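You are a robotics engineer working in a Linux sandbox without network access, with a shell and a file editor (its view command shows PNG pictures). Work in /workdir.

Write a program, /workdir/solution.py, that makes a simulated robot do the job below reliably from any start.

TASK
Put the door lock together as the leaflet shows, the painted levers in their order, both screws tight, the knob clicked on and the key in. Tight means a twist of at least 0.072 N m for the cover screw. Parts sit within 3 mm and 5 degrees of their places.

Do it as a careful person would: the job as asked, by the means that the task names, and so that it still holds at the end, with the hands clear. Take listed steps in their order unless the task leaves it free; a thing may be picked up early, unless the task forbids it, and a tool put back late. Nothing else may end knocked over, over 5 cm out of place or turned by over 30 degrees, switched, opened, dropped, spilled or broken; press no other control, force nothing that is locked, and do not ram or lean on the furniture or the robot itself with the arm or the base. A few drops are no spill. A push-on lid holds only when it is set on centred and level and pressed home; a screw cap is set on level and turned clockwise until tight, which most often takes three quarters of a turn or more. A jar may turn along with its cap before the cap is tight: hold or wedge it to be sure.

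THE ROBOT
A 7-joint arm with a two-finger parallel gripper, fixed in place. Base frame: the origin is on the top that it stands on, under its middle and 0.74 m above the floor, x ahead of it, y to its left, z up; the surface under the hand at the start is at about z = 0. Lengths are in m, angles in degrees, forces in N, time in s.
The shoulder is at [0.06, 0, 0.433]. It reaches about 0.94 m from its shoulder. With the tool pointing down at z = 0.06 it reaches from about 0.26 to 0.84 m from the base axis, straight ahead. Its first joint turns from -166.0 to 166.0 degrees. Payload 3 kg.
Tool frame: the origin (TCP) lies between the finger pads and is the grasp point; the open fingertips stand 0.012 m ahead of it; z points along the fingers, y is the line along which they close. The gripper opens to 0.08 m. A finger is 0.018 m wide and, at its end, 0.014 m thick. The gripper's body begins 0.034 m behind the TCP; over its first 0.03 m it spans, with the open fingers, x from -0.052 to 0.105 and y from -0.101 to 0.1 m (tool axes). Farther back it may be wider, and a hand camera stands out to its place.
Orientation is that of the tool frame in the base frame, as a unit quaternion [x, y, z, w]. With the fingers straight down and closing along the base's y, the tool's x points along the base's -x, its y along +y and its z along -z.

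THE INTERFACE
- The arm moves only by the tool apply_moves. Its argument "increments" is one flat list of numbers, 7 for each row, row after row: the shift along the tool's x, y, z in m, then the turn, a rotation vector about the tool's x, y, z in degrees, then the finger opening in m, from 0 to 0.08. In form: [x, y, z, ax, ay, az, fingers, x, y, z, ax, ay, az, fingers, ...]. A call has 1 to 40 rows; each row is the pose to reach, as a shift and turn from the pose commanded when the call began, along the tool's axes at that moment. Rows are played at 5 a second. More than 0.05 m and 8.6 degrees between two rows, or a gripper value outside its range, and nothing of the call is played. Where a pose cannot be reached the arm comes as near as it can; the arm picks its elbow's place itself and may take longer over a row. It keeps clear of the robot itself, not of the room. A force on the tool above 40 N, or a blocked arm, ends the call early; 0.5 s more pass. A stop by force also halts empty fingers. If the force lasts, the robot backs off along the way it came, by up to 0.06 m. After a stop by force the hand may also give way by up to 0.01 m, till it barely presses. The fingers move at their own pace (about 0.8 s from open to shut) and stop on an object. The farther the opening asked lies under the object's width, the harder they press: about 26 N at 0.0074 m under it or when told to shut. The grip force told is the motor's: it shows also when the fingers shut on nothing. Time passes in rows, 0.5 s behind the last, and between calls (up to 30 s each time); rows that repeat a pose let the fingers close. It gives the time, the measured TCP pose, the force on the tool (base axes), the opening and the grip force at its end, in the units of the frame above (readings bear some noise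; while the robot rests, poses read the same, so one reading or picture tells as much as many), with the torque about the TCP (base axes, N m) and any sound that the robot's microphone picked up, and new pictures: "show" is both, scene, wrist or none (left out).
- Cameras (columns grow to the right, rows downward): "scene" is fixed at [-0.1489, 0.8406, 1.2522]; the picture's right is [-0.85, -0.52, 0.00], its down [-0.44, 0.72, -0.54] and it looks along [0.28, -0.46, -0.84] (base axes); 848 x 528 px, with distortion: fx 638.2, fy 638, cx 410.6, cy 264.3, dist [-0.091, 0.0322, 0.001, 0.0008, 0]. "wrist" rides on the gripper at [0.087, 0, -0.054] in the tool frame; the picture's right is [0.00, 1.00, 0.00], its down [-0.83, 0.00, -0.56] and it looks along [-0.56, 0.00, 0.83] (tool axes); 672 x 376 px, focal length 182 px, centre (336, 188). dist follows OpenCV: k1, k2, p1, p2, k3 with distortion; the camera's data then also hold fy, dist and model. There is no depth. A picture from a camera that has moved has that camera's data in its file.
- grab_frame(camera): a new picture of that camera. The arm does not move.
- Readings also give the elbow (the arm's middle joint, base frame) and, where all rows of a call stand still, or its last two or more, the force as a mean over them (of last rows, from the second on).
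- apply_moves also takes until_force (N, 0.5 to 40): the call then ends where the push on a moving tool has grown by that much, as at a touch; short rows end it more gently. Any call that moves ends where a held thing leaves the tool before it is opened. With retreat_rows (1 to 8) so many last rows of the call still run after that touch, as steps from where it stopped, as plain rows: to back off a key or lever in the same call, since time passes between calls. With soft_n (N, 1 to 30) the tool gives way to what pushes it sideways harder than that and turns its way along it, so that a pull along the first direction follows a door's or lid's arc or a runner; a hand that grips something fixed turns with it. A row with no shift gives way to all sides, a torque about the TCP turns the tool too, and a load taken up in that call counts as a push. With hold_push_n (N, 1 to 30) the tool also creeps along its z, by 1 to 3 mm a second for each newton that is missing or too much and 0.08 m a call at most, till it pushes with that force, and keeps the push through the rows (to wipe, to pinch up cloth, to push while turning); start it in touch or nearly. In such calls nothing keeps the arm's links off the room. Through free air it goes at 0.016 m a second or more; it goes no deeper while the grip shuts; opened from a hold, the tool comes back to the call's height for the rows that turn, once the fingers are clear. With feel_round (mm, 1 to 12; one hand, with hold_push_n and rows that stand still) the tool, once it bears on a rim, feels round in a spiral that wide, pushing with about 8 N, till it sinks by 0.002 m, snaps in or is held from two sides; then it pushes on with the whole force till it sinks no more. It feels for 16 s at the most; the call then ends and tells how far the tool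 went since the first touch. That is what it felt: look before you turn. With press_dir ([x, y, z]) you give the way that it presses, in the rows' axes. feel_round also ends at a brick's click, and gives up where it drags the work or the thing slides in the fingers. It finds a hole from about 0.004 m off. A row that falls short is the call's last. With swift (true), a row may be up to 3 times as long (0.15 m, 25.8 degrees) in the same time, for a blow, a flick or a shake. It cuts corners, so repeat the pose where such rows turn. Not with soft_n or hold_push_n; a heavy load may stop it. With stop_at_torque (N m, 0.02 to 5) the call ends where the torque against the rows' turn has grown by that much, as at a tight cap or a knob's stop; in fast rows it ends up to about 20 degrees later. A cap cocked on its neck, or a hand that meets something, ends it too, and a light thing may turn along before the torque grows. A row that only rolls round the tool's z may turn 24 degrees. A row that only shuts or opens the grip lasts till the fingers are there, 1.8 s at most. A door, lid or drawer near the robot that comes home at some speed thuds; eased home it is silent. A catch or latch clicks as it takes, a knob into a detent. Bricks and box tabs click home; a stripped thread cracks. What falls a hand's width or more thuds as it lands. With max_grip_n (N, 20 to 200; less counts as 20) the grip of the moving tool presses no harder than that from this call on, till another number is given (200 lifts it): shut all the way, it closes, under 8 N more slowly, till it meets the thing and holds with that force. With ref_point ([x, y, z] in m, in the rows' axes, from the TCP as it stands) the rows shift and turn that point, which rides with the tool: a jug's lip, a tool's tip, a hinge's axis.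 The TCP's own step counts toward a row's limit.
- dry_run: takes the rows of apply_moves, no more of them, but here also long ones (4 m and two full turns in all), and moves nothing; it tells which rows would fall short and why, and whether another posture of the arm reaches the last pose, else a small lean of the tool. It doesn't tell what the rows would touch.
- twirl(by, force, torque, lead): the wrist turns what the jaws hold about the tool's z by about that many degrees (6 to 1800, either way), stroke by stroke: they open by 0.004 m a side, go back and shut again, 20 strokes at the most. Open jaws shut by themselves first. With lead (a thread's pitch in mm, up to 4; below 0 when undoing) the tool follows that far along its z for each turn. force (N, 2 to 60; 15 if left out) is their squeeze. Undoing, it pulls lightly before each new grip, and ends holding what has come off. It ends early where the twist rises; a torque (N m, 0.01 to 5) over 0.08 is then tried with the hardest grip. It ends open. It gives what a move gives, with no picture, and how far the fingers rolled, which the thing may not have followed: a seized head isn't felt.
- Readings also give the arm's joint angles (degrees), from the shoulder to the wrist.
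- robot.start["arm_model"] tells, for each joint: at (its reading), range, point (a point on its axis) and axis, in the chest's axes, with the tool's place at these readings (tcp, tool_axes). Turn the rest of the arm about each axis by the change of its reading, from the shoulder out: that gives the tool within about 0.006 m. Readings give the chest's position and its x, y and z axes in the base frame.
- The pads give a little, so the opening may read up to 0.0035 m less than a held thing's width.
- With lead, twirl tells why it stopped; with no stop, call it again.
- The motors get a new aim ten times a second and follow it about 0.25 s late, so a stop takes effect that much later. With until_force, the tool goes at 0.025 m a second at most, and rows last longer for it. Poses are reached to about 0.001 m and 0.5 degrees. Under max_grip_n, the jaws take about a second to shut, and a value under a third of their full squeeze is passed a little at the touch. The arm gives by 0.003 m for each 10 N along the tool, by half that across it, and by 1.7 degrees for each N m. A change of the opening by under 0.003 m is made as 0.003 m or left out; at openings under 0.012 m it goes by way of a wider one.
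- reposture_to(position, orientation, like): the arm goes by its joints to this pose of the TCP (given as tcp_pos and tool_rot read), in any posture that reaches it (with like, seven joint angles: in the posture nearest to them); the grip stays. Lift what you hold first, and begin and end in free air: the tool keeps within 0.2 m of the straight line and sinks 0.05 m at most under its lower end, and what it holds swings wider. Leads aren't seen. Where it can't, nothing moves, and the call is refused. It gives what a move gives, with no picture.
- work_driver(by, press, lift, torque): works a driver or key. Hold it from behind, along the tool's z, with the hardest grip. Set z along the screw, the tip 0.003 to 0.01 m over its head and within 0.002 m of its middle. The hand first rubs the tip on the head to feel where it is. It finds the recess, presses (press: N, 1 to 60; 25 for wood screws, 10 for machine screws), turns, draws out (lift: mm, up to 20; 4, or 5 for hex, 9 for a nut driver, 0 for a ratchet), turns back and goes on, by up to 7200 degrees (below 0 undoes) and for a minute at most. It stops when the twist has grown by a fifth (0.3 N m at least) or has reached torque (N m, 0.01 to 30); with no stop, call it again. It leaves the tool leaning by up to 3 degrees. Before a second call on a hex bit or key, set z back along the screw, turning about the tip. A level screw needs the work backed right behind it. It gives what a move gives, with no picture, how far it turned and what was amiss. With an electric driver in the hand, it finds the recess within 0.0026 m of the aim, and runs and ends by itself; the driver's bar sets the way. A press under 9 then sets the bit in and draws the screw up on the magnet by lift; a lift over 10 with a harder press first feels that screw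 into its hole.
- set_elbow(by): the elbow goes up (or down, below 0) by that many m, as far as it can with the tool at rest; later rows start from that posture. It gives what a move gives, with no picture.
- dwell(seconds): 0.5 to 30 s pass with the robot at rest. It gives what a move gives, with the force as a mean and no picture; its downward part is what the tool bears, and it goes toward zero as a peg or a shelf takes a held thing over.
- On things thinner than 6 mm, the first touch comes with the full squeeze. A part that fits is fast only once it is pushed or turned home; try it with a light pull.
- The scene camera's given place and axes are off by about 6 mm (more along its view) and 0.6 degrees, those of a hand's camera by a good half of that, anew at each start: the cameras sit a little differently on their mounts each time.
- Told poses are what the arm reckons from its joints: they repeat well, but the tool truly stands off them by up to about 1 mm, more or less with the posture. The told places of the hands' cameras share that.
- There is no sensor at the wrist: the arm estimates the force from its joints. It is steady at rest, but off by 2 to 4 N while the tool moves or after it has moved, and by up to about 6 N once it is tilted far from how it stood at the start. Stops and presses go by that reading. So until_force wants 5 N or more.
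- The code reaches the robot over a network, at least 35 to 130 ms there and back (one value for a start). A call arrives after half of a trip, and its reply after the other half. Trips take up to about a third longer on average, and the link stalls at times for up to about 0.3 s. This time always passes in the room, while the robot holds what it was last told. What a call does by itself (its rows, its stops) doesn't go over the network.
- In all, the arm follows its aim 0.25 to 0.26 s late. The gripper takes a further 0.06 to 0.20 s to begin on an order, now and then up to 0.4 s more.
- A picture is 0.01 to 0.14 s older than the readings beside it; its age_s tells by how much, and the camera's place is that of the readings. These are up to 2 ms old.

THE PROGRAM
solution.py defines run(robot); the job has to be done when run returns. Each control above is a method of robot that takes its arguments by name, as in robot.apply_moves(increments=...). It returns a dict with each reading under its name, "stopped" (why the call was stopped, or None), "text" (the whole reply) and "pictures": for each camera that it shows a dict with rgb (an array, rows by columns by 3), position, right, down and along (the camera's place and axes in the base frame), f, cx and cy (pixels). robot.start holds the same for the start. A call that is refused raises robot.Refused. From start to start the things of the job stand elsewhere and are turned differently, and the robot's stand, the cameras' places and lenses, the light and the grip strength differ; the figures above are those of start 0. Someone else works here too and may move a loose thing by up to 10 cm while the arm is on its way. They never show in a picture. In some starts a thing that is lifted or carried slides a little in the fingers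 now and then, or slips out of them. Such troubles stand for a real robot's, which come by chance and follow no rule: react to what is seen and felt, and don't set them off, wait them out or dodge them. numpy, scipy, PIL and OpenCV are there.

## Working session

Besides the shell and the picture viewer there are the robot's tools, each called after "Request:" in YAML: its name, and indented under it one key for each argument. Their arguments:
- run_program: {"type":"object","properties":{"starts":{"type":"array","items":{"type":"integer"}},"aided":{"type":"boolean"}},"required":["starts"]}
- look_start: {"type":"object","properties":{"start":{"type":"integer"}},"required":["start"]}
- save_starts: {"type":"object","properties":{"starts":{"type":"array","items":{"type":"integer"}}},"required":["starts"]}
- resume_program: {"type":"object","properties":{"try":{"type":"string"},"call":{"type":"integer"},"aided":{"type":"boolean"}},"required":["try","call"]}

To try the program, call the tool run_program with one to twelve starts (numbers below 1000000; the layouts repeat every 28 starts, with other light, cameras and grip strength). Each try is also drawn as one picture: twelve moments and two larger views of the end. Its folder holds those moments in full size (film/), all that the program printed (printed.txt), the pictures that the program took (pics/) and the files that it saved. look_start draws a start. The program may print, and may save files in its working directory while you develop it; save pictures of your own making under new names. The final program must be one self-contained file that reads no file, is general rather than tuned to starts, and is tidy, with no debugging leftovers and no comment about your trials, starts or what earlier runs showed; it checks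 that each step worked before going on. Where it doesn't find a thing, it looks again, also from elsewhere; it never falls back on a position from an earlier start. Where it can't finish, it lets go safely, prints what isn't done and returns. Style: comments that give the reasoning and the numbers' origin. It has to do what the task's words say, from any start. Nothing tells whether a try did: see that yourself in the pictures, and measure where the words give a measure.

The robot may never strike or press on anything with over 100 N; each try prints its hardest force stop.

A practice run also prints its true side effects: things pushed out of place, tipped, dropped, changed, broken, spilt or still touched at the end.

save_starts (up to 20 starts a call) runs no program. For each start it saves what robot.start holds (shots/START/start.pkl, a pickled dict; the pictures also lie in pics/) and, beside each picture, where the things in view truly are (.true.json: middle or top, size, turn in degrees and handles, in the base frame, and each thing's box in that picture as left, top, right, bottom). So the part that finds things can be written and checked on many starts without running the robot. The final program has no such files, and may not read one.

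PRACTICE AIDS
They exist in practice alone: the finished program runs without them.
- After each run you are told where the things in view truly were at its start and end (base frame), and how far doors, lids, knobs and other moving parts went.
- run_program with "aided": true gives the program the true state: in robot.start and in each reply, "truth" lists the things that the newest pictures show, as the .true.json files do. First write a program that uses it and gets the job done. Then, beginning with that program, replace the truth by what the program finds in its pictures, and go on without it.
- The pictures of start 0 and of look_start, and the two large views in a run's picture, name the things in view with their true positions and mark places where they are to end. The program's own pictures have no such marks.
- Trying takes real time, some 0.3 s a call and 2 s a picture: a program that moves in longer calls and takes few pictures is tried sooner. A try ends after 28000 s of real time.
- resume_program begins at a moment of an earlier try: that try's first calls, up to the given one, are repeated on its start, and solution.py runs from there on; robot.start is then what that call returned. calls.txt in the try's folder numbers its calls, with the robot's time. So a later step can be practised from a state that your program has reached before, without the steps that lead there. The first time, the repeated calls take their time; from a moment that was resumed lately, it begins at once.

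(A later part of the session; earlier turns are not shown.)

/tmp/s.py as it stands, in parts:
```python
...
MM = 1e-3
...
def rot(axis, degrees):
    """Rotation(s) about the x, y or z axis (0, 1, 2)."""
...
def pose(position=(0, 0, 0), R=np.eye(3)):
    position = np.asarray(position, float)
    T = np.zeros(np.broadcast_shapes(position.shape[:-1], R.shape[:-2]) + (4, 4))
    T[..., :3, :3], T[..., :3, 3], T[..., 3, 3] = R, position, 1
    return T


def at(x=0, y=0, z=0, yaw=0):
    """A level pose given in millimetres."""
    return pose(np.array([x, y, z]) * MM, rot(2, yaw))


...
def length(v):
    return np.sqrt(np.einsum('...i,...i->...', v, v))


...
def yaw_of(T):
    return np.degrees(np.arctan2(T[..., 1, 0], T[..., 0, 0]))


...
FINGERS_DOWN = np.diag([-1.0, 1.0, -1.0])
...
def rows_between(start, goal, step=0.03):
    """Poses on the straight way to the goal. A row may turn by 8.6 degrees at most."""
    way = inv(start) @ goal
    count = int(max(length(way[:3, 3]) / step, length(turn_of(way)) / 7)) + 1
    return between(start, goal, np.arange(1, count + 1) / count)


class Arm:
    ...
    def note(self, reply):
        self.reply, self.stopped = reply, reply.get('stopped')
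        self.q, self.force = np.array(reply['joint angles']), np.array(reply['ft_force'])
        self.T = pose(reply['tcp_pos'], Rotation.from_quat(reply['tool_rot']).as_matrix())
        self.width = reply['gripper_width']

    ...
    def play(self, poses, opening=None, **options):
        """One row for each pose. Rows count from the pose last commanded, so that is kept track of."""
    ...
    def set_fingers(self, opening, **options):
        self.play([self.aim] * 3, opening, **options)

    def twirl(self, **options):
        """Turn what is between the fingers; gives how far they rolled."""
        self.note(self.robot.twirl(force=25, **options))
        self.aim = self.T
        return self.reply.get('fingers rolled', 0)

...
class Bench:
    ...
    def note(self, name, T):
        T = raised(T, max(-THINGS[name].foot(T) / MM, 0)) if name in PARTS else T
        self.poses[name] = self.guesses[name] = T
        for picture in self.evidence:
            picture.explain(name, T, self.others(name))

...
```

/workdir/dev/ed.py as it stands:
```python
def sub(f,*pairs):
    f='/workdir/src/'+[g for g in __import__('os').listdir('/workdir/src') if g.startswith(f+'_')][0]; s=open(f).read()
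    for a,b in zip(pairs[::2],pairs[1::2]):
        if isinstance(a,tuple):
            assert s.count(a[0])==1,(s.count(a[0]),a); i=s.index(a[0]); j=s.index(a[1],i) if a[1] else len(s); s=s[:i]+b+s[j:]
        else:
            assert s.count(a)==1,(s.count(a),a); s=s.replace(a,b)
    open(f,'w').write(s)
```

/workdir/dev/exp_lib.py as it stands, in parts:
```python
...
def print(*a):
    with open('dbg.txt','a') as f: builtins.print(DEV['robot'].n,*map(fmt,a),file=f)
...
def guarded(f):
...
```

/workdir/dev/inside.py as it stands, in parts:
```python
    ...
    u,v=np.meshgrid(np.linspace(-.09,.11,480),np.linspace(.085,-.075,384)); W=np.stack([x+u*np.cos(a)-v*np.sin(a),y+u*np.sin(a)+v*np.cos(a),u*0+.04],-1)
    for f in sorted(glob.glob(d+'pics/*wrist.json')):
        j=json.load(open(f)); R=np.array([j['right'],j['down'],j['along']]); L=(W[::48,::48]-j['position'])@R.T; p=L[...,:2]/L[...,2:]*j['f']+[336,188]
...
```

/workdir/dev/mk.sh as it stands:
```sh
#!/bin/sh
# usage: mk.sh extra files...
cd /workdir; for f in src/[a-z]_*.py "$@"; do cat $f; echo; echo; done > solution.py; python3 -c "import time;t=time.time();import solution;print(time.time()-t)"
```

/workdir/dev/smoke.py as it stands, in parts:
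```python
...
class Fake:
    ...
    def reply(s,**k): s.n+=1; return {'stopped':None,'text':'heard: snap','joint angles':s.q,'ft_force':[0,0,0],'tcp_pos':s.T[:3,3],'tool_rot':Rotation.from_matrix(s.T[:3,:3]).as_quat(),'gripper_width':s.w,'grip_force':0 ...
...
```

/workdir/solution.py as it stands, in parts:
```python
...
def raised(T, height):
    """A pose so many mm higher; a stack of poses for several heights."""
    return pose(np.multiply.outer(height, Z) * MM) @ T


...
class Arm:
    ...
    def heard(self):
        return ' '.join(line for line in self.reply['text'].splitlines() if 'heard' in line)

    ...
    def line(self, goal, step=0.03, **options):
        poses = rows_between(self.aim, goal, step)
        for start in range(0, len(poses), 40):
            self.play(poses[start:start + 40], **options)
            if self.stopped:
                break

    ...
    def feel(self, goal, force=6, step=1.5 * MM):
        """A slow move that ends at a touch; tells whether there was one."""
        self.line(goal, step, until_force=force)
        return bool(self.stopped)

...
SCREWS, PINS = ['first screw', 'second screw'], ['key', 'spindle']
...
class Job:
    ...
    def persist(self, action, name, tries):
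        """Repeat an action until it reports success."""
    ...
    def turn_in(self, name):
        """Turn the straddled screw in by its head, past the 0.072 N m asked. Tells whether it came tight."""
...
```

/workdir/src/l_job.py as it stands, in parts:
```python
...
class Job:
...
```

Request:
run_program:
  starts: [136,144,145,143,147,148,149,150,151,152]
  aided: true

```text
start 136: the program ran to its end; ended at 777 s after 304 calls; force stops 0; side effects: none; picture: runs/029_start136/film.png
truly, at the start (base frame, m): deadbolt middle [0.347, -0.017, 0.028], turned 54.0 degrees; red-painted lock lever middle [0.352, 0.106, 0.016], turned -94.0 degrees; blue-painted lock lever middle [0.196, 0.116, 0.016], turned -94.0 degrees; yellow-painted lock lever middle [0.402, 0.103, 0.016], turned -94.0 degrees; green-painted lock lever middle [0.3, 0.109, 0.016], turned -94.0 degrees; orange-painted lock lever middle [0.247, 0.113, 0.016], turned -94.0 degrees; latch bolt middle [0.474, 0.066, 0.012], turned -20.0 degrees; lock cover middle [0.137, -0.525, 0.007], turned -124.0 degrees; bolt keep middle [0.288, -0.771, 0.012], turned 85.0 degrees; follower middle [0.396, -0.245, 0.011], turned 26.0 degrees; latch spring middle [0.377, -0.195, 0.007], turned 13.0 degrees; snib middle [0.385, -0.136, 0.01], turned 137.0 degrees; square spindle middle [0.337, -0.508, 0.033], turned -110.0 degrees; door key middle [0.325, -0.552, 0.042], turned -110.0 degrees; knob rose middle [0.34, -0.036, 0.011], turned -94.0 degrees; cover screw middle [0.36, -0.664, 0.008], turned 163.0 degrees
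truly, at the end (base frame, m): deadbolt middle [0.347, -0.017, 0.028], turned 54.0 degrees; red-painted lock lever middle [0.352, 0.106, 0.016], turned -94.0 degrees; blue-painted lock lever middle [0.196, 0.116, 0.016], turned -94.0 degrees; green-painted lock lever middle [0.3, 0.109, 0.016], turned -94.0 degrees; orange-painted lock lever middle [0.247, 0.113, 0.016], turned -94.0 degrees; latch bolt middle [0.474, 0.066, 0.012], turned -20.0 degrees; lock cover middle [0.265, -0.265, 0.052], turned -90.0 degrees; bolt keep middle [0.288, -0.771, 0.012], turned 85.0 degrees; follower middle [0.396, -0.245, 0.011], turned 26.0 degrees; latch spring middle [0.377, -0.195, 0.007], turned 13.0 degrees; snib middle [0.385, -0.136, 0.01], turned 137.0 degrees; square spindle middle [0.337, -0.508, 0.033], turned -110.0 degrees; door key middle [0.325, -0.552, 0.042], turned -110.0 degrees; knob rose middle [0.34, -0.036, 0.011], turned -94.0 degrees; cover screw middle [0.283, -0.203, 0.044], turned 161.0 degrees; oval door knob middle [0.031, -0.233, 0.024], turned -99.0 degrees

start 144: the program ran to its end; ended at 834 s after 333 calls; force stops 0; side effects: none; picture: runs/029_start144/film.png
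truly, at the start (base frame, m): deadbolt middle [0.091, 0.731, 0.013], turned -55.0 degrees; red-painted lock lever middle [0.312, 0.692, 0.016], turned -84.0 degrees; blue-painted lock lever middle [0.157, 0.675, 0.016], turned -84.0 degrees; yellow-painted lock lever middle [0.362, 0.697, 0.016], turned -84.0 degrees; green-painted lock lever middle [0.26, 0.686, 0.016], turned -84.0 degrees; orange-painted lock lever middle [0.208, 0.68, 0.016], turned -84.0 degrees; latch bolt middle [0.124, 0.565, 0.015], turned 52.0 degrees; lock cover middle [0.196, 0.027, 0.007], turned -88.0 degrees; bolt keep middle [0.333, -0.166, 0.012], turned -24.0 degrees; follower middle [0.448, 0.321, 0.011], turned 84.0 degrees; latch spring middle [0.398, 0.553, 0.013], turned -26.0 degrees; snib middle [0.46, 0.221, 0.01], turned -45.0 degrees; square spindle middle [0.389, 0.025, 0.033], turned -71.0 degrees; door key middle [0.408, -0.016, 0.042], turned -71.0 degrees; knob rose middle [0.566, 0.624, 0.005], turned -7.0 degrees; cover screw middle [0.325, 0.143, 0.008], turned -20.0 degrees
truly, at the end (base frame, m): deadbolt middle [0.091, 0.731, 0.013], turned -55.0 degrees; red-painted lock lever middle [0.312, 0.692, 0.016], turned -84.0 degrees; blue-painted lock lever middle [0.157, 0.675, 0.016], turned -84.0 degrees; yellow-painted lock lever middle [0.362, 0.697, 0.016], turned -84.0 degrees; green-painted lock lever middle [0.26, 0.686, 0.016], turned -84.0 degrees; orange-painted lock lever middle [0.208, 0.68, 0.016], turned -84.0 degrees; latch bolt middle [0.124, 0.565, 0.015], turned 52.0 degrees; lock cover middle [0.315, 0.285, 0.052], turned -90.0 degrees; bolt keep middle [0.333, -0.166, 0.012], turned -24.0 degrees; follower middle [0.448, 0.321, 0.011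], turned 84.0 degrees; latch spring middle [0.398, 0.553, 0.013], turned -26.0 degrees; square spindle middle [0.389, 0.025, 0.033], turned -71.0 degrees; door key middle [0.408, -0.016, 0.042], turned -71.0 degrees; knob rose middle [0.566, 0.624, 0.005], turned -7.0 degrees; cover screw middle [0.331, 0.225, 0.048], turned -47.0 degrees; cover screw middle [0.333, 0.347, 0.044], turned 15.0 degrees

start 145: the program ran to its end; ended at 776 s after 276 calls; force stops 0; side effects: none; picture: runs/029_start145/film.png
truly, at the start (base frame, m): deadbolt middle [0.696, 0.09, 0.021], turned 90.0 degrees; red-painted lock lever middle [0.628, 0.06, 0.016], turned -139.0 degrees; blue-painted lock lever middle [0.529, 0.174, 0.019], turned -161.0 degrees; yellow-painted lock lever middle [0.66, 0.022, 0.016], turned -140.0 degrees; green-painted lock lever middle [0.594, 0.1, 0.016], turned -139.0 degrees; orange-painted lock lever middle [0.558, 0.139, 0.016], turned -139.0 degrees; latch bolt middle [0.507, 0.197, 0.021], turned -38.0 degrees; lock cover middle [0.046, -0.264, 0.007], turned -149.0 degrees; bolt keep middle [-0.01, -0.487, 0.012], turned 23.0 degrees; follower middle [0.311, -0.331, 0.011], turned 8.0 degrees; latch spring middle [0.509, -0.158, 0.007], turned 159.0 degrees; snib middle [0.435, -0.21, 0.01], turned -111.0 degrees; square spindle middle [0.139, -0.414, 0.033], turned -145.0 degrees; door key middle [0.104, -0.443, 0.042], turned -145.0 degrees; knob rose middle [0.455, 0.034, 0.011], turned 112.0 degrees; cover screw middle [0.184, -0.28, 0.008], turned 124.0 degrees
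truly, at the end (base frame, m): deadbolt middle [0.696, 0.09, 0.021], turned 90.0 degrees; red-painted lock lever middle [0.628, 0.06, 0.016], turned -139.0 degrees; blue-painted lock lever middle [0.529, 0.174, 0.019], turned -161.0 degrees; yellow-painted lock lever middle [0.66, 0.022, 0.016], turned -140.0 degrees; green-painted lock lever middle [0.594, 0.1, 0.016], turned -139.0 degrees; orange-painted lock lever middle [0.558, 0.139, 0.016], turned -139.0 degrees; latch bolt middle [0.507, 0.197, 0.021], turned -38.0 degrees; lock cover middle [0.283, -0.162, 0.052], turned -135.0 degrees; bolt keep middle [-0.01, -0.487, 0.012], turned 23.0 degrees; follower middle [0.311, -0.331, 0.011], turned 8.0 degrees; latch spring middle [0.509, -0.158, 0.007], turned 159.0 degrees; snib middle [0.435, -0.21, 0.01], turned -111.0 degrees; square spindle middle [0.139, -0.414, 0.033], turned -145.0 degrees; door key middle [0.104, -0.443, 0.042], turned -145.0 degrees; knob rose middle [0.455, 0.034, 0.011], turned 112.0 degrees; cover screw middle [0.339, -0.131, 0.044], turned 136.0 degrees

start 143: the program ran to its end; ended at 905 s after 514 calls; force stops 0; side effects: none; picture: runs/029_start143/film.png
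truly, at the start (base frame, m): deadbolt middle [0.497, 0.369, 0.01], turned 105.0 degrees; red-painted lock lever middle [0.294, 0.371, 0.016], turned -85.0 degrees; blue-painted lock lever middle [0.138, 0.358, 0.016], turned -85.0 degrees; yellow-painted lock lever middle [0.344, 0.375, 0.016], turned -85.0 degrees; green-painted lock lever middle [0.242, 0.367, 0.016], turned -85.0 degrees; orange-painted lock lever middle [0.189, 0.362, 0.016], turned -85.0 degrees; latch bolt middle [0.126, 0.451, 0.009], turned 41.0 degrees; lock cover middle [0.145, -0.25, 0.007], turned -106.0 degrees; bolt keep middle [0.202, -0.509, 0.012], turned -159.0 degrees; follower middle [0.441, 0.042, 0.011], turned -17.0 degrees; latch spring middle [0.317, 0.286, 0.013], turned 87.0 degrees; snib middle [0.481, -0.087, 0.01], turned -116.0 degrees; square spindle middle [0.281, -0.294, 0.033], turned -101.0 degrees; door key middle [0.277, -0.339, 0.042], turned -101.0 degrees; knob rose middle [0.376, 0.159, 0.008], turned -105.0 degrees; oval door knob middle [0.139, 0.272, 0.03], turned 2.0 degrees
truly, at the end (base frame, m): deadbolt middle [0.497, 0.369, 0.01], turned 105.0 degrees; red-painted lock lever middle [0.294, 0.371, 0.016], turned -85.0 degrees; blue-painted lock lever middle [0.138, 0.358, 0.016], turned -85.0 degrees; yellow-painted lock lever middle [0.344, 0.375, 0.016], turned -85.0 degrees; green-painted lock lever middle [0.242, 0.367, 0.016], turned -85.0 degrees; orange-painted lock lever middle [0.189, 0.362, 0.016], turned -85.0 degrees; latch bolt middle [0.126, 0.451, 0.009], turned 41.0 degrees; lock cover middle [0.315, -0.015, 0.052], turned -90.0 degrees; bolt keep middle [0.202, -0.509, 0.012], turned -159.0 degrees; follower middle [0.441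, 0.042, 0.011], turned -17.0 degrees; latch spring middle [0.317, 0.286, 0.013], turned 87.0 degrees; snib middle [0.483, -0.088, 0.01], turned -115.0 degrees; square spindle middle [0.281, -0.294, 0.033], turned -101.0 degrees; door key middle [0.277, -0.339, 0.042], turned -101.0 degrees; knob rose middle [0.376, 0.159, 0.008], turned -105.0 degrees; cover screw middle [0.484, -0.056, 0.004], turned 162.0 degrees

start 147: the program ran to its end; ended at 812 s after 319 calls; force stops 0; side effects: none; picture: runs/029_start147/film.png
truly, at the start (base frame, m): deadbolt middle [0.015, 0.31, 0.027], turned 27.0 degrees; red-painted lock lever middle [0.123, 0.362, 0.016], turned -47.0 degrees; blue-painted lock lever middle [0.008, 0.255, 0.016], turned -47.0 degrees; yellow-painted lock lever middle [0.16, 0.396, 0.016], turned -47.0 degrees; green-painted lock lever middle [0.084, 0.326, 0.016], turned -48.0 degrees; orange-painted lock lever middle [0.045, 0.291, 0.016], turned -48.0 degrees; latch bolt middle [0.254, 0.472, 0.009], turned -167.0 degrees; lock cover middle [0.463, -0.214, 0.007], turned -59.0 degrees; bolt keep middle [0.723, -0.242, 0.012], turned 54.0 degrees; follower middle [0.437, 0.169, 0.011], turned 83.0 degrees; latch spring middle [0.311, 0.353, 0.007], turned 99.0 degrees; snib middle [0.559, 0.048, 0.01], turned -115.0 degrees; square spindle middle [0.564, -0.116, 0.033], turned -39.0 degrees; door key middle [0.601, -0.141, 0.042], turned -39.0 degrees; knob rose middle [0.222, 0.036, 0.005], turned -27.0 degrees; cover screw middle [0.663, -0.311, 0.008], turned -159.0 degrees
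truly, at the end (base frame, m): deadbolt middle [0.015, 0.31, 0.027], turned 27.0 degrees; red-painted lock lever middle [0.123, 0.362, 0.016], turned -47.0 degrees; blue-painted lock lever middle [0.008, 0.255, 0.016], turned -47.0 degrees; yellow-painted lock lever middle [0.16, 0.396, 0.016], turned -47.0 degrees; green-painted lock lever middle [0.084, 0.326, 0.016], turned -48.0 degrees; orange-painted lock lever middle [0.045, 0.291, 0.016], turned -48.0 degrees; latch bolt middle [0.254, 0.472, 0.009], turned -167.0 degrees; lock cover middle [0.375, 0.071, 0.052], turned -45.0 degrees; bolt keep middle [0.723, -0.242, 0.012], turned 54.0 degrees; follower middle [0.437, 0.169, 0.011], turned 83.0 degrees; latch spring middle [0.311, 0.353, 0.007], turned 99.0 degrees; snib middle [0.559, 0.048, 0.01], turned -115.0 degrees; square spindle middle [0.564, -0.116, 0.033], turned -39.0 degrees; door key middle [0.601, -0.141, 0.042], turned -39.0 degrees; knob rose middle [0.222, 0.036, 0.005], turned -27.0 degrees; cover screw middle [0.344, 0.127, 0.044], turned -177.0 degrees

start 148: the program ran to its end; ended at 726 s after 275 calls; force stops 0; side effects: lock cover is still touched; picture: runs/029_start148/film.png
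truly, at the start (base frame, m): deadbolt middle [0.359, 0.094, 0.028], turned 118.0 degrees; red-painted lock lever middle [0.358, 0.052, 0.021], turned -97.0 degrees; blue-painted lock lever middle [0.202, 0.07, 0.016], turned -97.0 degrees; yellow-painted lock lever middle [0.407, 0.046, 0.016], turned -97.0 degrees; green-painted lock lever middle [0.305, 0.058, 0.016], turned -97.0 degrees; orange-painted lock lever middle [0.253, 0.064, 0.016], turned -97.0 degrees; latch bolt middle [0.208, -0.295, 0.009], turned -92.0 degrees; lock cover middle [0.182, -0.556, 0.007], turned -126.0 degrees; bolt keep middle [0.333, -0.774, 0.012], turned -90.0 degrees; follower middle [0.468, -0.466, 0.011], turned 39.0 degrees; latch spring middle [0.073, -0.176, 0.007], turned 74.0 degrees; snib middle [0.46, -0.321, 0.01], turned -123.0 degrees; square spindle middle [0.376, -0.601, 0.033], turned -81.0 degrees; door key middle [0.387, -0.645, 0.042], turned -81.0 degrees; knob rose middle [0.461, -0.384, 0.005], turned 35.0 degrees; cover screw middle [0.291, -0.569, 0.008], turned 154.0 degrees
truly, at the end (base frame, m): deadbolt middle [0.359, 0.094, 0.028], turned 118.0 degrees; red-painted lock lever middle [0.358, 0.052, 0.021], turned -97.0 degrees; blue-painted lock lever middle [0.202, 0.07, 0.016], turned -97.0 degrees; yellow-painted lock lever middle [0.407, 0.046, 0.016], turned -97.0 degrees; green-painted lock lever middle [0.305, 0.058, 0.016], turned -97.0 degrees; orange-painted lock lever middle [0.253, 0.064, 0.016], turned -97.0 degrees; latch bolt middle [0.208, -0.295, 0.009], turned -92.0 degrees; lock cover middle [0.315, -0.315, 0.052], turned -90.0 degrees; bolt keep middle [0.333, -0.774, 0.012], turned -90.0 degrees; follower middle [0.468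, -0.466, 0.011], turned 39.0 degrees; latch spring middle [0.073, -0.176, 0.007], turned 74.0 degrees; snib middle [0.46, -0.321, 0.01], turned -123.0 degrees; square spindle middle [0.376, -0.601, 0.033], turned -81.0 degrees; door key middle [0.387, -0.645, 0.042], turned -81.0 degrees; knob rose middle [0.461, -0.384, 0.005], turned 35.0 degrees; cover screw middle [0.331, -0.375, 0.048], turned 118.0 degrees

start 149: the program ran to its end; ended at 750 s after 338 calls; force stops 0; side effects: none; picture: runs/029_start149/film.png
truly, at the start (base frame, m): deadbolt middle [0.309, 0.059, 0.023], turned -177.0 degrees; red-painted lock lever middle [0.342, 0.119, 0.016], turned -92.0 degrees; blue-painted lock lever middle [0.185, 0.125, 0.016], turned -92.0 degrees; yellow-painted lock lever middle [0.392, 0.118, 0.016], turned -92.0 degrees; green-painted lock lever middle [0.29, 0.121, 0.016], turned -92.0 degrees; orange-painted lock lever middle [0.236, 0.123, 0.016], turned -92.0 degrees; latch bolt middle [0.39, -0.074, 0.019], turned -39.0 degrees; lock cover middle [0.185, -0.556, 0.007], turned -90.0 degrees; bolt keep middle [0.228, -0.733, 0.012], turned 115.0 degrees; follower middle [0.369, -0.194, 0.011], turned -178.0 degrees; latch spring middle [0.268, -0.107, 0.007], turned 6.0 degrees; snib middle [0.399, -0.351, 0.01], turned -10.0 degrees; square spindle middle [0.357, -0.558, 0.033], turned -76.0 degrees; door key middle [0.372, -0.6, 0.042], turned -76.0 degrees; knob rose middle [0.496, 0.104, 0.005], turned 76.0 degrees; cover screw middle [0.15, -0.548, 0.009], turned 20.0 degrees
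truly, at the end (base frame, m): deadbolt middle [0.309, 0.059, 0.023], turned -177.0 degrees; blue-painted lock lever middle [0.185, 0.125, 0.016], turned -92.0 degrees; yellow-painted lock lever middle [0.392, 0.118, 0.016], turned -92.0 degrees; green-painted lock lever middle [0.29, 0.121, 0.016], turned -92.0 degrees; orange-painted lock lever middle [0.236, 0.123, 0.016], turned -92.0 degrees; latch bolt middle [0.39, -0.074, 0.019], turned -39.0 degrees; lock cover middle [0.265, -0.264, 0.052], turned -91.0 degrees; bolt keep middle [0.228, -0.733, 0.012], turned 115.0 degrees; latch spring middle [0.268, -0.107, 0.007], turned 6.0 degrees; snib middle [0.399, -0.351, 0.01], turned -10.0 degrees; square spindle middle [0.357, -0.558, 0.033], turned -76.0 degrees; door key middle [0.372, -0.6, 0.042], turned -76.0 degrees; knob rose middle [0.496, 0.104, 0.005], turned 76.0 degrees; cover screw middle [0.283, -0.203, 0.044], turned -70.0 degrees; cover screw middle [0.281, -0.325, 0.048], turned 65.0 degrees; oval door knob middle [0.019, -0.188, 0.024], turned -101.0 degrees

start 150: the program ran to its end; ended at 827 s after 309 calls; force stops 0; side effects: none; picture: runs/029_start150/film.png
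truly, at the start (base frame, m): deadbolt middle [0.351, 0.443, 0.03], turned -44.0 degrees; red-painted lock lever middle [0.371, 0.542, 0.016], turned -90.0 degrees; blue-painted lock lever middle [0.214, 0.542, 0.016], turned -90.0 degrees; yellow-painted lock lever middle [0.421, 0.542, 0.016], turned -90.0 degrees; green-painted lock lever middle [0.319, 0.543, 0.016], turned -91.0 degrees; orange-painted lock lever middle [0.266, 0.542, 0.016], turned -90.0 degrees; latch bolt middle [0.428, 0.6, 0.018], turned 22.0 degrees; lock cover middle [0.253, -0.056, 0.007], turned -103.0 degrees; bolt keep middle [0.288, -0.277, 0.012], turned 83.0 degrees; follower middle [0.458, 0.09, 0.011], turned 150.0 degrees; latch spring middle [0.312, 0.321, 0.007], turned 149.0 degrees; snib middle [0.106, 0.244, 0.01], turned 178.0 degrees; square spindle middle [0.385, -0.103, 0.033], turned -84.0 degrees; door key middle [0.393, -0.148, 0.042], turned -84.0 degrees; knob rose middle [0.39, 0.315, 0.005], turned -173.0 degrees; cover screw middle [0.421, 0.27, 0.008], turned -45.0 degrees
truly, at the end (base frame, m): deadbolt middle [0.351, 0.443, 0.03], turned -44.0 degrees; red-painted lock lever middle [0.371, 0.542, 0.016], turned -90.0 degrees; blue-painted lock lever middle [0.214, 0.542, 0.016], turned -90.0 degrees; yellow-painted lock lever middle [0.421, 0.542, 0.016], turned -90.0 degrees; green-painted lock lever middle [0.319, 0.543, 0.016], turned -91.0 degrees; orange-painted lock lever middle [0.266, 0.542, 0.016], turned -90.0 degrees; latch bolt middle [0.428, 0.6, 0.018], turned 22.0 degrees; lock cover middle [0.315, 0.185, 0.052], turned -90.0 degrees; bolt keep middle [0.288, -0.277, 0.012], turned 83.0 degrees; follower middle [0.458, 0.09, 0.011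], turned 150.0 degrees; latch spring middle [0.312, 0.321, 0.007], turned 149.0 degrees; snib middle [0.106, 0.244, 0.01], turned 178.0 degrees; knob rose middle [0.39, 0.315, 0.005], turned -173.0 degrees; cover screw middle [0.331, 0.125, 0.048], turned -2.0 degrees; cover screw middle [0.333, 0.247, 0.044], turned 79.0 degrees; oval door knob middle [0.245, 0.644, 0.024], turned -58.0 degrees

start 151: the program ran to its end; ended at 790 s after 366 calls; force stops 0; side effects: none; picture: runs/029_start151/film.png
truly, at the start (base frame, m): deadbolt middle [0.121, 0.375, 0.01], turned 42.0 degrees; red-painted lock lever middle [0.371, 0.442, 0.016], turned -90.0 degrees; blue-painted lock lever middle [0.214, 0.442, 0.016], turned -90.0 degrees; yellow-painted lock lever middle [0.422, 0.442, 0.016], turned -90.0 degrees; green-painted lock lever middle [0.319, 0.442, 0.016], turned -90.0 degrees; orange-painted lock lever middle [0.266, 0.442, 0.016], turned -90.0 degrees; latch bolt middle [0.439, 0.357, 0.024], turned -103.0 degrees; lock cover middle [0.252, -0.197, 0.007], turned -95.0 degrees; bolt keep middle [0.221, -0.386, 0.012], turned -171.0 degrees; follower middle [0.456, 0.036, 0.011], turned -34.0 degrees; latch spring middle [0.183, 0.202, 0.007], turned -121.0 degrees; snib middle [0.407, -0.072, 0.01], turned -90.0 degrees; square spindle middle [0.387, -0.206, 0.033], turned -74.0 degrees; door key middle [0.403, -0.248, 0.042], turned -74.0 degrees; knob rose middle [0.433, 0.233, 0.009], turned -54.0 degrees; oval door knob middle [0.322, 0.216, 0.024], turned -112.0 degrees
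truly, at the end (base frame, m): deadbolt middle [0.121, 0.375, 0.01], turned 42.0 degrees; red-painted lock lever middle [0.371, 0.442, 0.016], turned -90.0 degrees; blue-painted lock lever middle [0.214, 0.442, 0.016], turned -90.0 degrees; yellow-painted lock lever middle [0.422, 0.442, 0.016], turned -90.0 degrees; green-painted lock lever middle [0.319, 0.442, 0.016], turned -90.0 degrees; orange-painted lock lever middle [0.266, 0.442, 0.016], turned -90.0 degrees; latch bolt middle [0.439, 0.357, 0.024], turned -103.0 degrees; lock cover middle [0.316, 0.085, 0.052], turned -90.0 degrees; bolt keep middle [0.221, -0.386, 0.012], turned -171.0 degrees; follower middle [0.456, 0.036, 0.011], turned -34.0 degrees; latch spring middle [0.183, 0.202, 0.007], turned -121.0 degrees; snib middle [0.407, -0.072, 0.01], turned -90.0 degrees; square spindle middle [0.387, -0.206, 0.033], turned -74.0 degrees; door key middle [0.403, -0.248, 0.042], turned -74.0 degrees; knob rose middle [0.433, 0.233, 0.009], turned -54.0 degrees; cover screw middle [0.331, 0.025, 0.048], turned -139.0 degrees

start 152: the program ran to its end; ended at 762 s after 331 calls; force stops 0; side effects: lock screw is still touched; picture: runs/029_start152/film.png
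truly, at the start (base frame, m): deadbolt middle [0.134, 0.451, 0.013], turned -10.0 degrees; red-painted lock lever middle [0.371, 0.542, 0.016], turned -90.0 degrees; blue-painted lock lever middle [0.214, 0.542, 0.016], turned -90.0 degrees; yellow-painted lock lever middle [0.422, 0.542, 0.016], turned -91.0 degrees; green-painted lock lever middle [0.319, 0.542, 0.016], turned -90.0 degrees; orange-painted lock lever middle [0.266, 0.542, 0.016], turned -90.0 degrees; latch bolt middle [0.39, 0.486, 0.021], turned 68.0 degrees; lock cover middle [0.268, -0.104, 0.007], turned -92.0 degrees; bolt keep middle [0.204, -0.286, 0.012], turned -81.0 degrees; follower middle [0.061, 0.246, 0.011], turned -134.0 degrees; latch spring middle [0.27, 0.456, 0.013], turned -113.0 degrees; snib middle [0.446, 0.177, 0.01], turned 39.0 degrees; square spindle middle [0.383, -0.069, 0.033], turned -87.0 degrees; door key middle [0.389, -0.114, 0.042], turned -87.0 degrees; knob rose middle [0.528, 0.538, 0.005], turned -132.0 degrees; cover screw middle [0.336, 0.015, 0.008], turned 147.0 degrees
truly, at the end (base frame, m): deadbolt middle [0.134, 0.451, 0.013], turned -10.0 degrees; red-painted lock lever middle [0.371, 0.542, 0.016], turned -90.0 degrees; blue-painted lock lever middle [0.214, 0.542, 0.016], turned -90.0 degrees; yellow-painted lock lever middle [0.422, 0.542, 0.016], turned -91.0 degrees; green-painted lock lever middle [0.319, 0.542, 0.016], turned -90.0 degrees; orange-painted lock lever middle [0.266, 0.542, 0.016], turned -90.0 degrees; latch bolt middle [0.39, 0.486, 0.021], turned 68.0 degrees; lock cover middle [0.314, 0.185, 0.052], turned -90.0 degrees; bolt keep middle [0.204, -0.286, 0.012], turned -81.0 degrees; follower middle [0.061, 0.246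, 0.011], turned -134.0 degrees; latch spring middle [0.27, 0.456, 0.013], turned -113.0 degrees; snib middle [0.446, 0.177, 0.01], turned 39.0 degrees; square spindle middle [0.383, -0.069, 0.033], turned -87.0 degrees; door key middle [0.389, -0.114, 0.042], turned -87.0 degrees; knob rose middle [0.528, 0.538, 0.005], turned -132.0 degrees; cover screw middle [0.333, 0.247, 0.044], turned -75.0 degrees
```

```bash
cd /workdir; cp solution_026.py solution.py; for s in 136 144 145 143 147 148 149 150 151 152; do echo == $s; grep -a "^[0-9]* \(twirl\|PROBE\|DONE\|straddle\)\|Interrupt\|Error" runs/029_start$s/dbg.txt | grep -av "screw \(540\|1080\).0" | sed 's/the twist at the wrist rose to the torque asked for/STOP/' | cut -c1-190; grep -a "setback" runs/029_start$s/printed.txt | head -8; done
```

```text
== 136
281 straddle first screw [-0.9 -0.5 -2.5] 59.9 True
287 twirl first screw 1620.0 0.1 h 2.0 [1.1 0.3] 0.16 q7 50.8 15.4 606.4 None
289 twirl first screw 2160.0 0.1 h 0.8 [0.4 0] 0.83 q7 51.3 14.4 645.5 None
291 twirl first screw 2250.0 0.1 h 1.5 [0.7 1] 0.26 q7 118.9 14.7 655.1 None
293 twirl first screw 2340.0 0.1 h 0.8 [1.6 0.5] 0.47 q7 103.7 14.4 676.5 None
295 twirl first screw 2430.0 0.1 h 2.1 [0.7 0.3] 0.11 q7 108.1 14.4 692.3 None
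297 twirl first screw 2520.0 0.1 h 1.2 [0.1 -0.8] 0.34 q7 119.7 15.4 708.3 None
299 twirl first screw 2610.0 0.1 h 1.2 [0.9 0.4] 0.47 q7 109.1 15.4 730.2 None
301 twirl first screw 2700.0 0.1 h -0.2 [0.6 0.2] 0.26 q7 99.9 15.0 752.8 None
    def late(*a): raise KeyboardInterrupt('watchdog')
KeyboardInterrupt: watchdog
== 144
310 straddle first screw [0.3 0.5 -2.8] 59.9 True
316 twirl first screw 1620.0 0.1 h 2.2 [-0.8 -0.5] 0.26 q7 29.5 14.6 648.7 None
318 twirl first screw 2160.0 0.1 h 1.2 [-0.8 -0.5] 0.47 q7 31.3 15.6 688.5 None
320 twirl first screw 2250.0 0.1 h 1.1 [-0.7 -0.6] 0.23 q7 94.0 14.6 705.0 None
322 twirl first screw 2340.0 0.1 h 1.1 [-0.5 -0.7] 0.0 q7 71.6 14.3 727.7 None
324 twirl first screw 2430.0 0.1 h 1.0 [-0.2 -1] 0.58 q7 94.8 15.0 742.8 None
326 twirl first screw 2520.0 0.1 h 1.0 [-0.2 -0.9] 0.26 q7 72.4 15.3 765.1 None
328 twirl first screw 2610.0 0.1 h 1.0 [-1 -0.4] 0.26 q7 94.4 15.0 781.2 None
330 twirl first screw 2700.0 0.1 h 0.8 [-0.7 -0.3] 0.26 q7 71.6 14.6 803.8 None
    def late(*a): raise KeyboardInterrupt('watchdog')
KeyboardInterrupt: watchdog
== 145
249 straddle first screw [0.3 0.4 -3.1] 59.8 True
255 twirl first screw 1620.0 0.1 h 2.0 [-0.3 0.2] 0.57 q7 40.9 15.6 563.2 None
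257 twirl first screw 2160.0 0.1 h 2.2 [-0.2 0.2] 0.47 q7 40.9 14.7 603.4 None
259 twirl first screw 2250.0 0.1 h 1.4 [-0.6 0.7] 0.32 q7 115.1 14.4 613.0 None
261 twirl first screw 2340.0 0.1 h 1.6 [-0.5 -0.9] 0.36 q7 115.7 14.4 635.4 None
263 twirl first screw 2430.0 0.1 h 1.7 [0 -0.5] 0.26 q7 104.2 14.4 658.5 None
265 twirl first screw 2520.0 0.1 h 1.3 [-0.1 -0.1] 0.41 q7 116.4 14.4 674.1 None
267 twirl first screw 2610.0 0.1 h 1.3 [-0.2 0.1] 0.11 q7 105.0 15.6 697.5 None
269 twirl first screw 2700.0 0.1 h 0.9 [-1.4 -0.7] 0.57 q7 116.0 15.6 713.5 None
271 twirl first screw 2790.0 0.085 h 1.3 [-0.3 0.2] 0.11 q7 105.7 15.6 737.7 None
    def late(*a): raise KeyboardInterrupt('watchdog')
KeyboardInterrupt: watchdog
== 143
    def late(*a): raise KeyboardInterrupt('watchdog')
KeyboardInterrupt: watchdog
== 147
297 straddle first screw [-0.2 -0.2 -2.4] 59.9 True
303 twirl first screw 1620.0 0.1 h 2.8 [-0.1 0.4] 0.51 q7 104.7 14.4 638.3 None
305 twirl first screw 2160.0 0.1 h 0.7 [0.2 0.3] 0.36 q7 111.0 15.5 676.6 None
307 twirl first screw 2250.0 0.1 h 1.5 [0.3 0.2] 0.36 q7 98.5 14.8 697.3 None
309 twirl first screw 2340.0 0.1 h 2.0 [0 0.4] 0.26 q7 112.3 14.4 711.5 None
311 twirl first screw 2430.0 0.1 h 1.2 [0.5 0] 0.0 q7 99.6 14.4 735.0 None
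313 twirl first screw 2520.0 0.1 h 1.5 [-0.7 -0.6] 0.11 q7 113.5 14.4 762.5 None
315 twirl first screw 2610.0 0.1 h 1.4 [1.2 -0.3] 0.34 q7 101.1 15.5 785.1 None
    def late(*a): raise KeyboardInterrupt('watchdog')
KeyboardInterrupt: watchdog
== 148
255 straddle first screw [1.6 -0.4 -2.8] 60.1 True
261 twirl first screw 1620.0 0.1 h 1.5 [-1.1 0.1] 0.58 q7 60.6 15.0 554.8 None
263 twirl first screw 2160.0 0.1 h 1.0 [-1.4 0.1] 0.11 q7 64.2 14.8 592.9 None
265 twirl first screw 2250.0 0.1 h 1.1 [0.2 1.3] 0.34 q7 92.5 14.5 620.5 None
267 twirl first screw 2340.0 0.1 h 0.9 [-0.7 0.3] 0.34 q7 62.8 14.5 641.7 None
269 twirl first screw 2430.0 0.1 h 0.9 [-0.1 -0.1] 0.23 q7 93.5 14.5 657.1 None
271 twirl first screw 2520.0 0.1 h 0.9 [-1.7 0.3] 0.23 q7 62.5 14.6 681.2 None
273 twirl first screw 2610.0 0.1 h 0.2 [-1.5 0.3] 0.23 q7 92.7 15.0 696.6 None
    def late(*a): raise KeyboardInterrupt('watchdog')
KeyboardInterrupt: watchdog
== 149
325 straddle first screw [-0.4 0.6 -2.3] 59.8 True
331 twirl first screw 1620.0 0.1 h 0.5 [0.2 0] 0.47 q7 6.3 14.8 662.2 None
333 twirl first screw 2121.0 0.1 h 0.2 [0.1 0] 0.41 q7 29.9 14.8 712.4 STOP
335 twirl first screw 2211.0 0.1 h 1.0 [0.4 -0.2] 0.36 q7 55.6 14.6 728.3 None
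    def late(*a): raise KeyboardInterrupt('watchdog')
KeyboardInterrupt: watchdog
== 150
287 straddle first screw [-1.2 0.4 -2.2] 59.8 True
293 twirl first screw 1620.0 0.1 h 2.0 [0.4 0.6] 0.58 q7 80.8 14.8 630.0 None
295 twirl first screw 2160.0 0.1 h 0.8 [0.6 0.2] 0.16 q7 83.2 15.5 668.9 None
297 twirl first screw 2250.0 0.1 h 1.6 [0.3 0.5] 0.26 q7 61.6 14.8 692.1 None
299 twirl first screw 2340.0 0.1 h 0.9 [0.4 0] 0.41 q7 80.9 14.9 708.0 None
301 twirl first screw 2430.0 0.1 h 1.2 [0.3 0.2] 0.16 q7 64.9 14.8 737.6 None
303 twirl first screw 2520.0 0.1 h 0.7 [0.4 0.2] 0.16 q7 84.8 14.8 759.8 None
305 twirl first screw 2610.0 0.1 h 1.4 [0.5 0] 0.11 q7 63.9 14.8 781.7 None
307 twirl first screw 2700.0 0.1 h 1.0 [1.2 -0.1] 0.36 q7 83.9 14.8 796.8 None
    def late(*a): raise KeyboardInterrupt('watchdog')
KeyboardInterrupt: watchdog
== 151
357 straddle first screw [-0.2 1 -2.6] 59.7 True
363 twirl first screw 1620.0 0.1 h 2.7 [0 -1.3] 0.57 q7 42.7 14.5 750.1 None
    def late(*a): raise KeyboardInterrupt('watchdog')
KeyboardInterrupt: watchdog
== 152
303 straddle first screw [-0.3 -0.1 -2.6] 60.1 True
309 twirl first screw 1620.0 0.1 h 2.5 [0.7 0.2] 0.32 q7 50.7 15.6 629.7 None
311 twirl first screw 2160.0 0.1 h 0.2 [0.1 0.8] 0.36 q7 -56.1 14.8 678.8 None
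313 twirl first screw 2250.0 0.1 h 1.0 [0.1 0.6] 0.26 q7 -15.7 14.4 698.2 None
315 twirl first screw 2340.0 0.1 h 1.1 [0.5 0.6] 0.16 q7 52.2 14.4 716.9 None
317 twirl first screw 2430.0 0.1 h 1.6 [0.4 0.4] 0.36 q7 70.8 14.8 732.8 None
319 twirl first screw 2458.0 0.1 h 1.0 [0.1 -0.2] 0.16 q7 93.4 14.4 747.3 STOP
    def late(*a): raise KeyboardInterrupt('watchdog')
KeyboardInterrupt: watchdog
```

```bash
cd /workdir; cp src_bak7/l_job.py src/l_job.py; cd dev; cat > exp7.py <<'E'
LIMIT=400
def main(robot):
    j=Job(robot); arm=j.arm
    cover=arm.T[2,3]/MM-1.0; xy=arm.T[:2,3].copy()
    def level_at(h,turned=0): return pose([*xy,(cover+h)*MM],rot(2,yaw_of(arm.aim)+180-turned)@FINGERS_DOWN)
    def go(h,q7=0):
        T=level_at(h,q7-arm.q[6]); arm.play([*rows_between(arm.aim,T),T],15*MM)
    def yaw(): return [t['yaw'] for t in robot.grab_frame(camera='wrist').get('truth',[]) if t['name']=='cover screw' and length(np.array(t['centre'][:2])-xy)<.01]
    def tw(by,force,tq,pic=False):
        go(.9,-20); t=arm.reply['clock']; arm.note(robot.twirl(by=by,force=force,torque=tq,lead=.05)); arm.aim=arm.T
        o=('rolled',arm.reply.get('fingers rolled'),'%.0fs'%(arm.reply['clock']-t),'h=%.1f'%(arm.T[2,3]/MM-cover),str(arm.stopped))
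        if pic: go(.9,-20)
        print('twirl',by,force,str(tq),*o,yaw() if pic else '')
    def undo(a):
        go(.7,-20+a); arm.play([arm.aim]*6,0); arm.play([arm.aim@at(yaw=-v) for v in np.linspace(0,a,int(a/8)+1)[1:]]); arm.set_fingers(15*MM); print('undone',yaw())
    tw(45,60,.08); tw(45,60,.08); tw(45,60,.074)
    undo(96); tw(150,60,.08,1)
    tw(45,25,.085)
    undo(64); tw(120,60,.04,1)
    tw(45,60,.06,1); tw(45,60,.074,1); tw(45,60,.08,1); tw(45,60,.085); tw(45,60,.1); tw(45,25,.085); tw(45,60,.1,1)
run=guarded(main)
E
./mk.sh dev/exp_lib.py dev/exp7.py; sed -i "s/    for f in sorted(glob.glob(d+'pics\/\*wrist.json')):/    for f in [f for f in sorted(glob.glob(d+'pics\/*wrist.json')) if int(f.split('\/')[-1].split('_')[0])<1000]:/" inside.py; python inside.py 026 "{140:(.315,.185,-90)}"; grep -n -i "screw" ../src/[b-d]_*.py | head
```

```text
1.6988301277160645
../src/d_parts.py:55:SCREW = Thing('steel', [lathe([(2.3, 0), (2.3, 11.7)]), lathe([(4.3, 11.7), (4.3, 14.1), (3.3, 15.5)])],
../src/d_parts.py:90:    'first screw': SCREW, 'second screw': SCREW,
```

Request:
resume_program:
  try: "027_start125"
  call: 174
  aided: true

```text
start 125: the program ran to its end; ended at 631 s after 48 calls; force stops 0; side effects: none; picture: runs/030_start125/film.png
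truly, at the start (base frame, m): deadbolt middle [0.303, 0.247, 0.025], turned -149.0 degrees; red-painted lock lever middle [0.371, 0.342, 0.016], turned -90.0 degrees; blue-painted lock lever middle [0.214, 0.342, 0.016], turned -90.0 degrees; yellow-painted lock lever middle [0.419, 0.348, 0.016], turned -82.0 degrees; green-painted lock lever middle [0.319, 0.342, 0.016], turned -90.0 degrees; orange-painted lock lever middle [0.266, 0.342, 0.016], turned -90.0 degrees; latch bolt middle [0.415, 0.253, 0.024], turned -108.0 degrees; lock cover middle [0.178, -0.25, 0.007], turned -68.0 degrees; bolt keep middle [0.328, -0.511, 0.012], turned -114.0 degrees; follower middle [0.472, 0.079, 0.011], turned -159.0 degrees; latch spring middle [0.124, 0.358, 0.007], turned -81.0 degrees; snib middle [0.453, -0.095, 0.01], turned -62.0 degrees; square spindle middle [0.411, -0.275, 0.033], turned -68.0 degrees; door key middle [0.432, -0.316, 0.042], turned -68.0 degrees; knob rose middle [0.28, 0.196, 0.011], turned -96.0 degrees; cover screw middle [0.465, 0.01, 0.008], turned 102.0 degrees
truly, at the end (base frame, m): deadbolt middle [0.303, 0.247, 0.025], turned -149.0 degrees; red-painted lock lever middle [0.371, 0.342, 0.016], turned -90.0 degrees; blue-painted lock lever middle [0.214, 0.342, 0.016], turned -90.0 degrees; yellow-painted lock lever middle [0.419, 0.348, 0.016], turned -82.0 degrees; green-painted lock lever middle [0.319, 0.342, 0.016], turned -90.0 degrees; orange-painted lock lever middle [0.266, 0.342, 0.016], turned -90.0 degrees; latch bolt middle [0.415, 0.253, 0.024], turned -108.0 degrees; lock cover middle [0.314, -0.014, 0.052], turned -90.0 degrees; bolt keep middle [0.328, -0.511, 0.012], turned -114.0 degrees; follower middle [0.472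, 0.079, 0.011], turned -159.0 degrees; latch spring middle [0.124, 0.358, 0.007], turned -81.0 degrees; knob rose middle [0.28, 0.196, 0.011], turned -96.0 degrees; cover screw middle [0.333, 0.047, 0.044], turned 146.0 degrees; oval door knob middle [0.422, 0.143, 0.03], turned -12.0 degrees; ribbed board middle [0.32, 0.27, 0.008], turned -90.0 degrees; leaflet middle [0.62, 0.064, 0.133], turned -89.0 degrees
```

```bash
cd /workdir; cp solution_026.py solution.py; cat runs/030_start125/dbg.txt | cut -c1-200 | head -30; grep -n "'screw'\|SCREWS" solution.py | head
```

```text
2 twirl 45 60 0.08 rolled 2.0 12s h=1.0 the twist at the wrist rose to the torque asked for 
4 twirl 45 60 0.08 rolled 1.0 12s h=1.1 the twist at the wrist rose to the torque asked for 
6 twirl 45 60 0.074 rolled 0.0 12s h=1.0 the twist at the wrist rose to the torque asked for 
11 undone [-132.0]
15 twirl 150 60 0.08 rolled 64.0 15s h=0.8 the twist at the wrist rose to the torque asked for [149.0]
17 twirl 45 25 0.085 rolled 45.0 6s h=1.0 None 
22 undone [-159.0]
26 twirl 120 60 0.04 rolled 32.0 13s h=0.6 the twist at the wrist rose to the torque asked for [161.0]
30 twirl 45 60 0.06 rolled 2.0 12s h=0.7 the twist at the wrist rose to the torque asked for [148.0]
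34 twirl 45 60 0.074 rolled 1.0 12s h=0.7 the twist at the wrist rose to the torque asked for [148.0]
38 twirl 45 60 0.08 rolled 1.0 12s h=0.7 the twist at the wrist rose to the torque asked for [147.0]
40 twirl 45 60 0.085 rolled 2.0 12s h=0.8 the twist at the wrist rose to the torque asked for 
42 twirl 45 60 0.1 rolled 1.0 12s h=0.8 the twist at the wrist rose to the torque asked for 
44 twirl 45 25 0.085 rolled 1.0 11s h=0.8 the twist at the wrist rose to the torque asked for 
48 twirl 45 60 0.1 rolled 2.0 12s h=0.8 the twist at the wrist rose to the torque asked for [146.0]
1334:SCREWS, PINS = ['first screw', 'second screw'], ['key', 'spindle']
1497:        for names in ([name for name in PARTS if name not in SCREWS], SCREWS):
1621:    **{name: Step(at(*post, 40.5), 11, 2, SCREW_PINCHES, guide='cover') for name, post in zip(SCREWS, POSTS)},
1937:        clearing = sum((25 if other in SCREWS else 12) * hits[other] for other in hits)
2197:        plain = credit(slid) > max(found + 0.1, 0.5 * (found > 0.25)) and self.name not in SCREWS
2352:        self.tight, self.turned = [], dict.fromkeys(SCREWS, 0)
2405:        shift *= [1, 0.5 if name == 'spring' else 1, name not in SCREWS or shift[2] > 0]
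2603:            for screw in SCREWS if name == SCREWS[-1] else ():
2618:        left += [f'tighten the {name}' for name in SCREWS if name not in job.tight]
```

View /workdir/v/a.png

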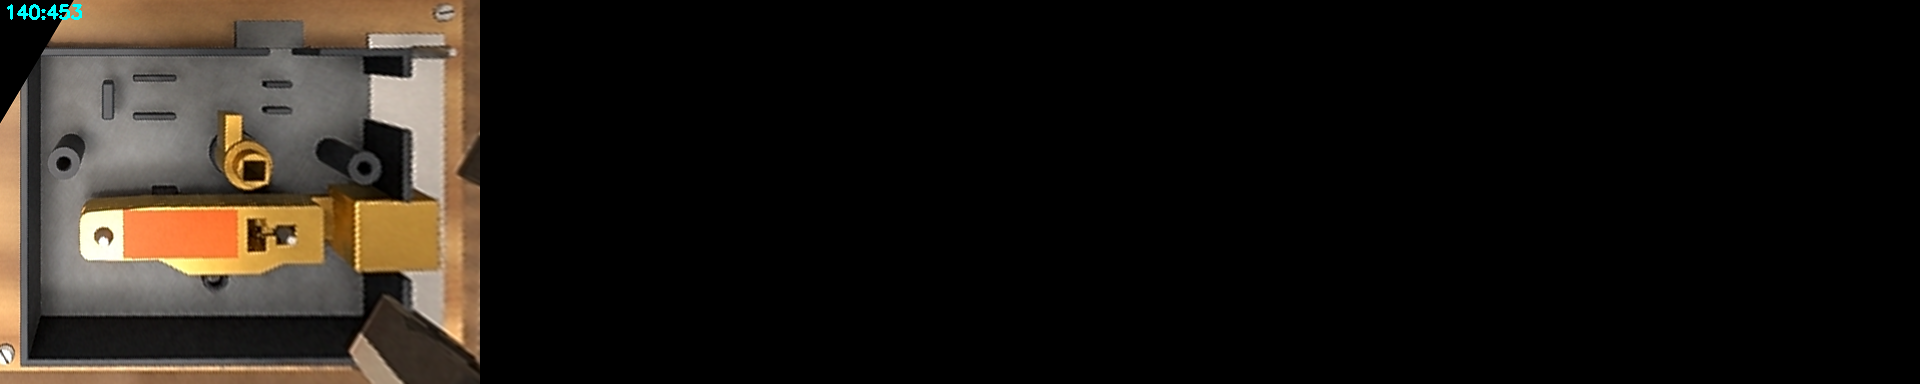

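```bash
cd /workdir/dev; python3 - <<'E'
from ed import sub
sub('f','self.robot.twirl(force=25, **options)','self.robot.twirl(**options)')
sub('l',
'''            self.turned[name] += arm.twirl(by=540 if turned < 2000 else 180, torque=0.1, lead=0.05)
''',
'''            # The pads pass on 0.1 N m (23 N of friction at 4.3 mm) only with the hardest grip, so the last turn gets it.
            by, force = (540, 25) if turned < 2000 else (180, 60)
            self.turned[name] += arm.twirl(by=by, force=force, torque=0.1, lead=0.05)
''',
'arm.twirl(by=-360, lead=-0.8)','arm.twirl(by=-360, force=25, lead=-0.8)',
'self.persist(self.tighten, screw, 3)','self.persist(self.tighten, screw, 5)')
E
./fin.sh; cp ../solution.py ../solution_031.py; diff ../solution_026.py ../solution_031.py; grep -n "twirl(" ../solution_031.py
cat > exp8.py <<'E'
LIMIT=390
def main(robot):
    j=Job(robot); arm=j.arm; name=SCREWS[0]
    cover=arm.T[2,3]/MM-1.0; xy=arm.T[:2,3].copy()
    def level_at(h,turned=0): return pose([*xy,(cover+h)*MM],rot(2,yaw_of(arm.aim)+180-turned)@FINGERS_DOWN)
    def go(h,q7=0):
        T=level_at(h,q7-arm.q[6]); arm.play([*rows_between(arm.aim,T),T],15*MM)
    def yaw(): return [t['yaw'] for t in robot.grab_frame(camera='wrist').get('truth',[]) if t['name']=='cover screw' and length(np.array(t['centre'][:2])-xy)<.01]
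    for q7,a in ((40,48),(100,48),(70,0),(-40,48),(-100,0),(10,48)):
        if a:
            go(.7,q7+a); arm.play([arm.aim]*6,0); arm.play([arm.aim@at(yaw=-v) for v in np.linspace(0,a,int(a/8)+1)[1:]]); arm.set_fingers(15*MM)
        go(6,q7); y=yaw(); arm.feel(level_at(-5)); print('begin',q7,'undone',a,y,'h=%.1f'%(arm.T[2,3]/MM-cover))
        j.turned[name]=2160; ok=j.turn_in(name); print('RESULT',ok,yaw(),arm.heard())
    arm.line(raised(arm.aim,30))
run=guarded(main)
E
./mk.sh dev/exp_lib.py dev/exp8.py
```

```text
undefined self
undefined side
undefined rng
undefined points
undefined _
long [(2542, 121)] lines 2623
921c921
<         self.note(self.robot.twirl(force=25, **options))
---
>         self.note(self.robot.twirl(**options))
2542c2542,2544
<             self.turned[name] += arm.twirl(by=540 if turned < 2000 else 180, torque=0.1, lead=0.05)
---
>             # The pads pass on 0.1 N m (23 N of friction at 4.3 mm) only with the hardest grip, so the last turn gets it.
>             by, force = (540, 25) if turned < 2000 else (180, 60)
>             self.turned[name] += arm.twirl(by=by, force=force, torque=0.1, lead=0.05)
2557c2559
<                 self.turned[name] -= abs(arm.twirl(by=-360, lead=-0.8))
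---
>                 self.turned[name] -= abs(arm.twirl(by=-360, force=25, lead=-0.8))
2604c2606
<                 self.persist(self.tighten, screw, 3)
---
>                 self.persist(self.tighten, screw, 5)
919:    def twirl(self, **options):
921:        self.note(self.robot.twirl(**options))
2544:            self.turned[name] += arm.twirl(by=by, force=force, torque=0.1, lead=0.05)
2559:                self.turned[name] -= abs(arm.twirl(by=-360, force=25, lead=-0.8))
1.4689128398895264
```

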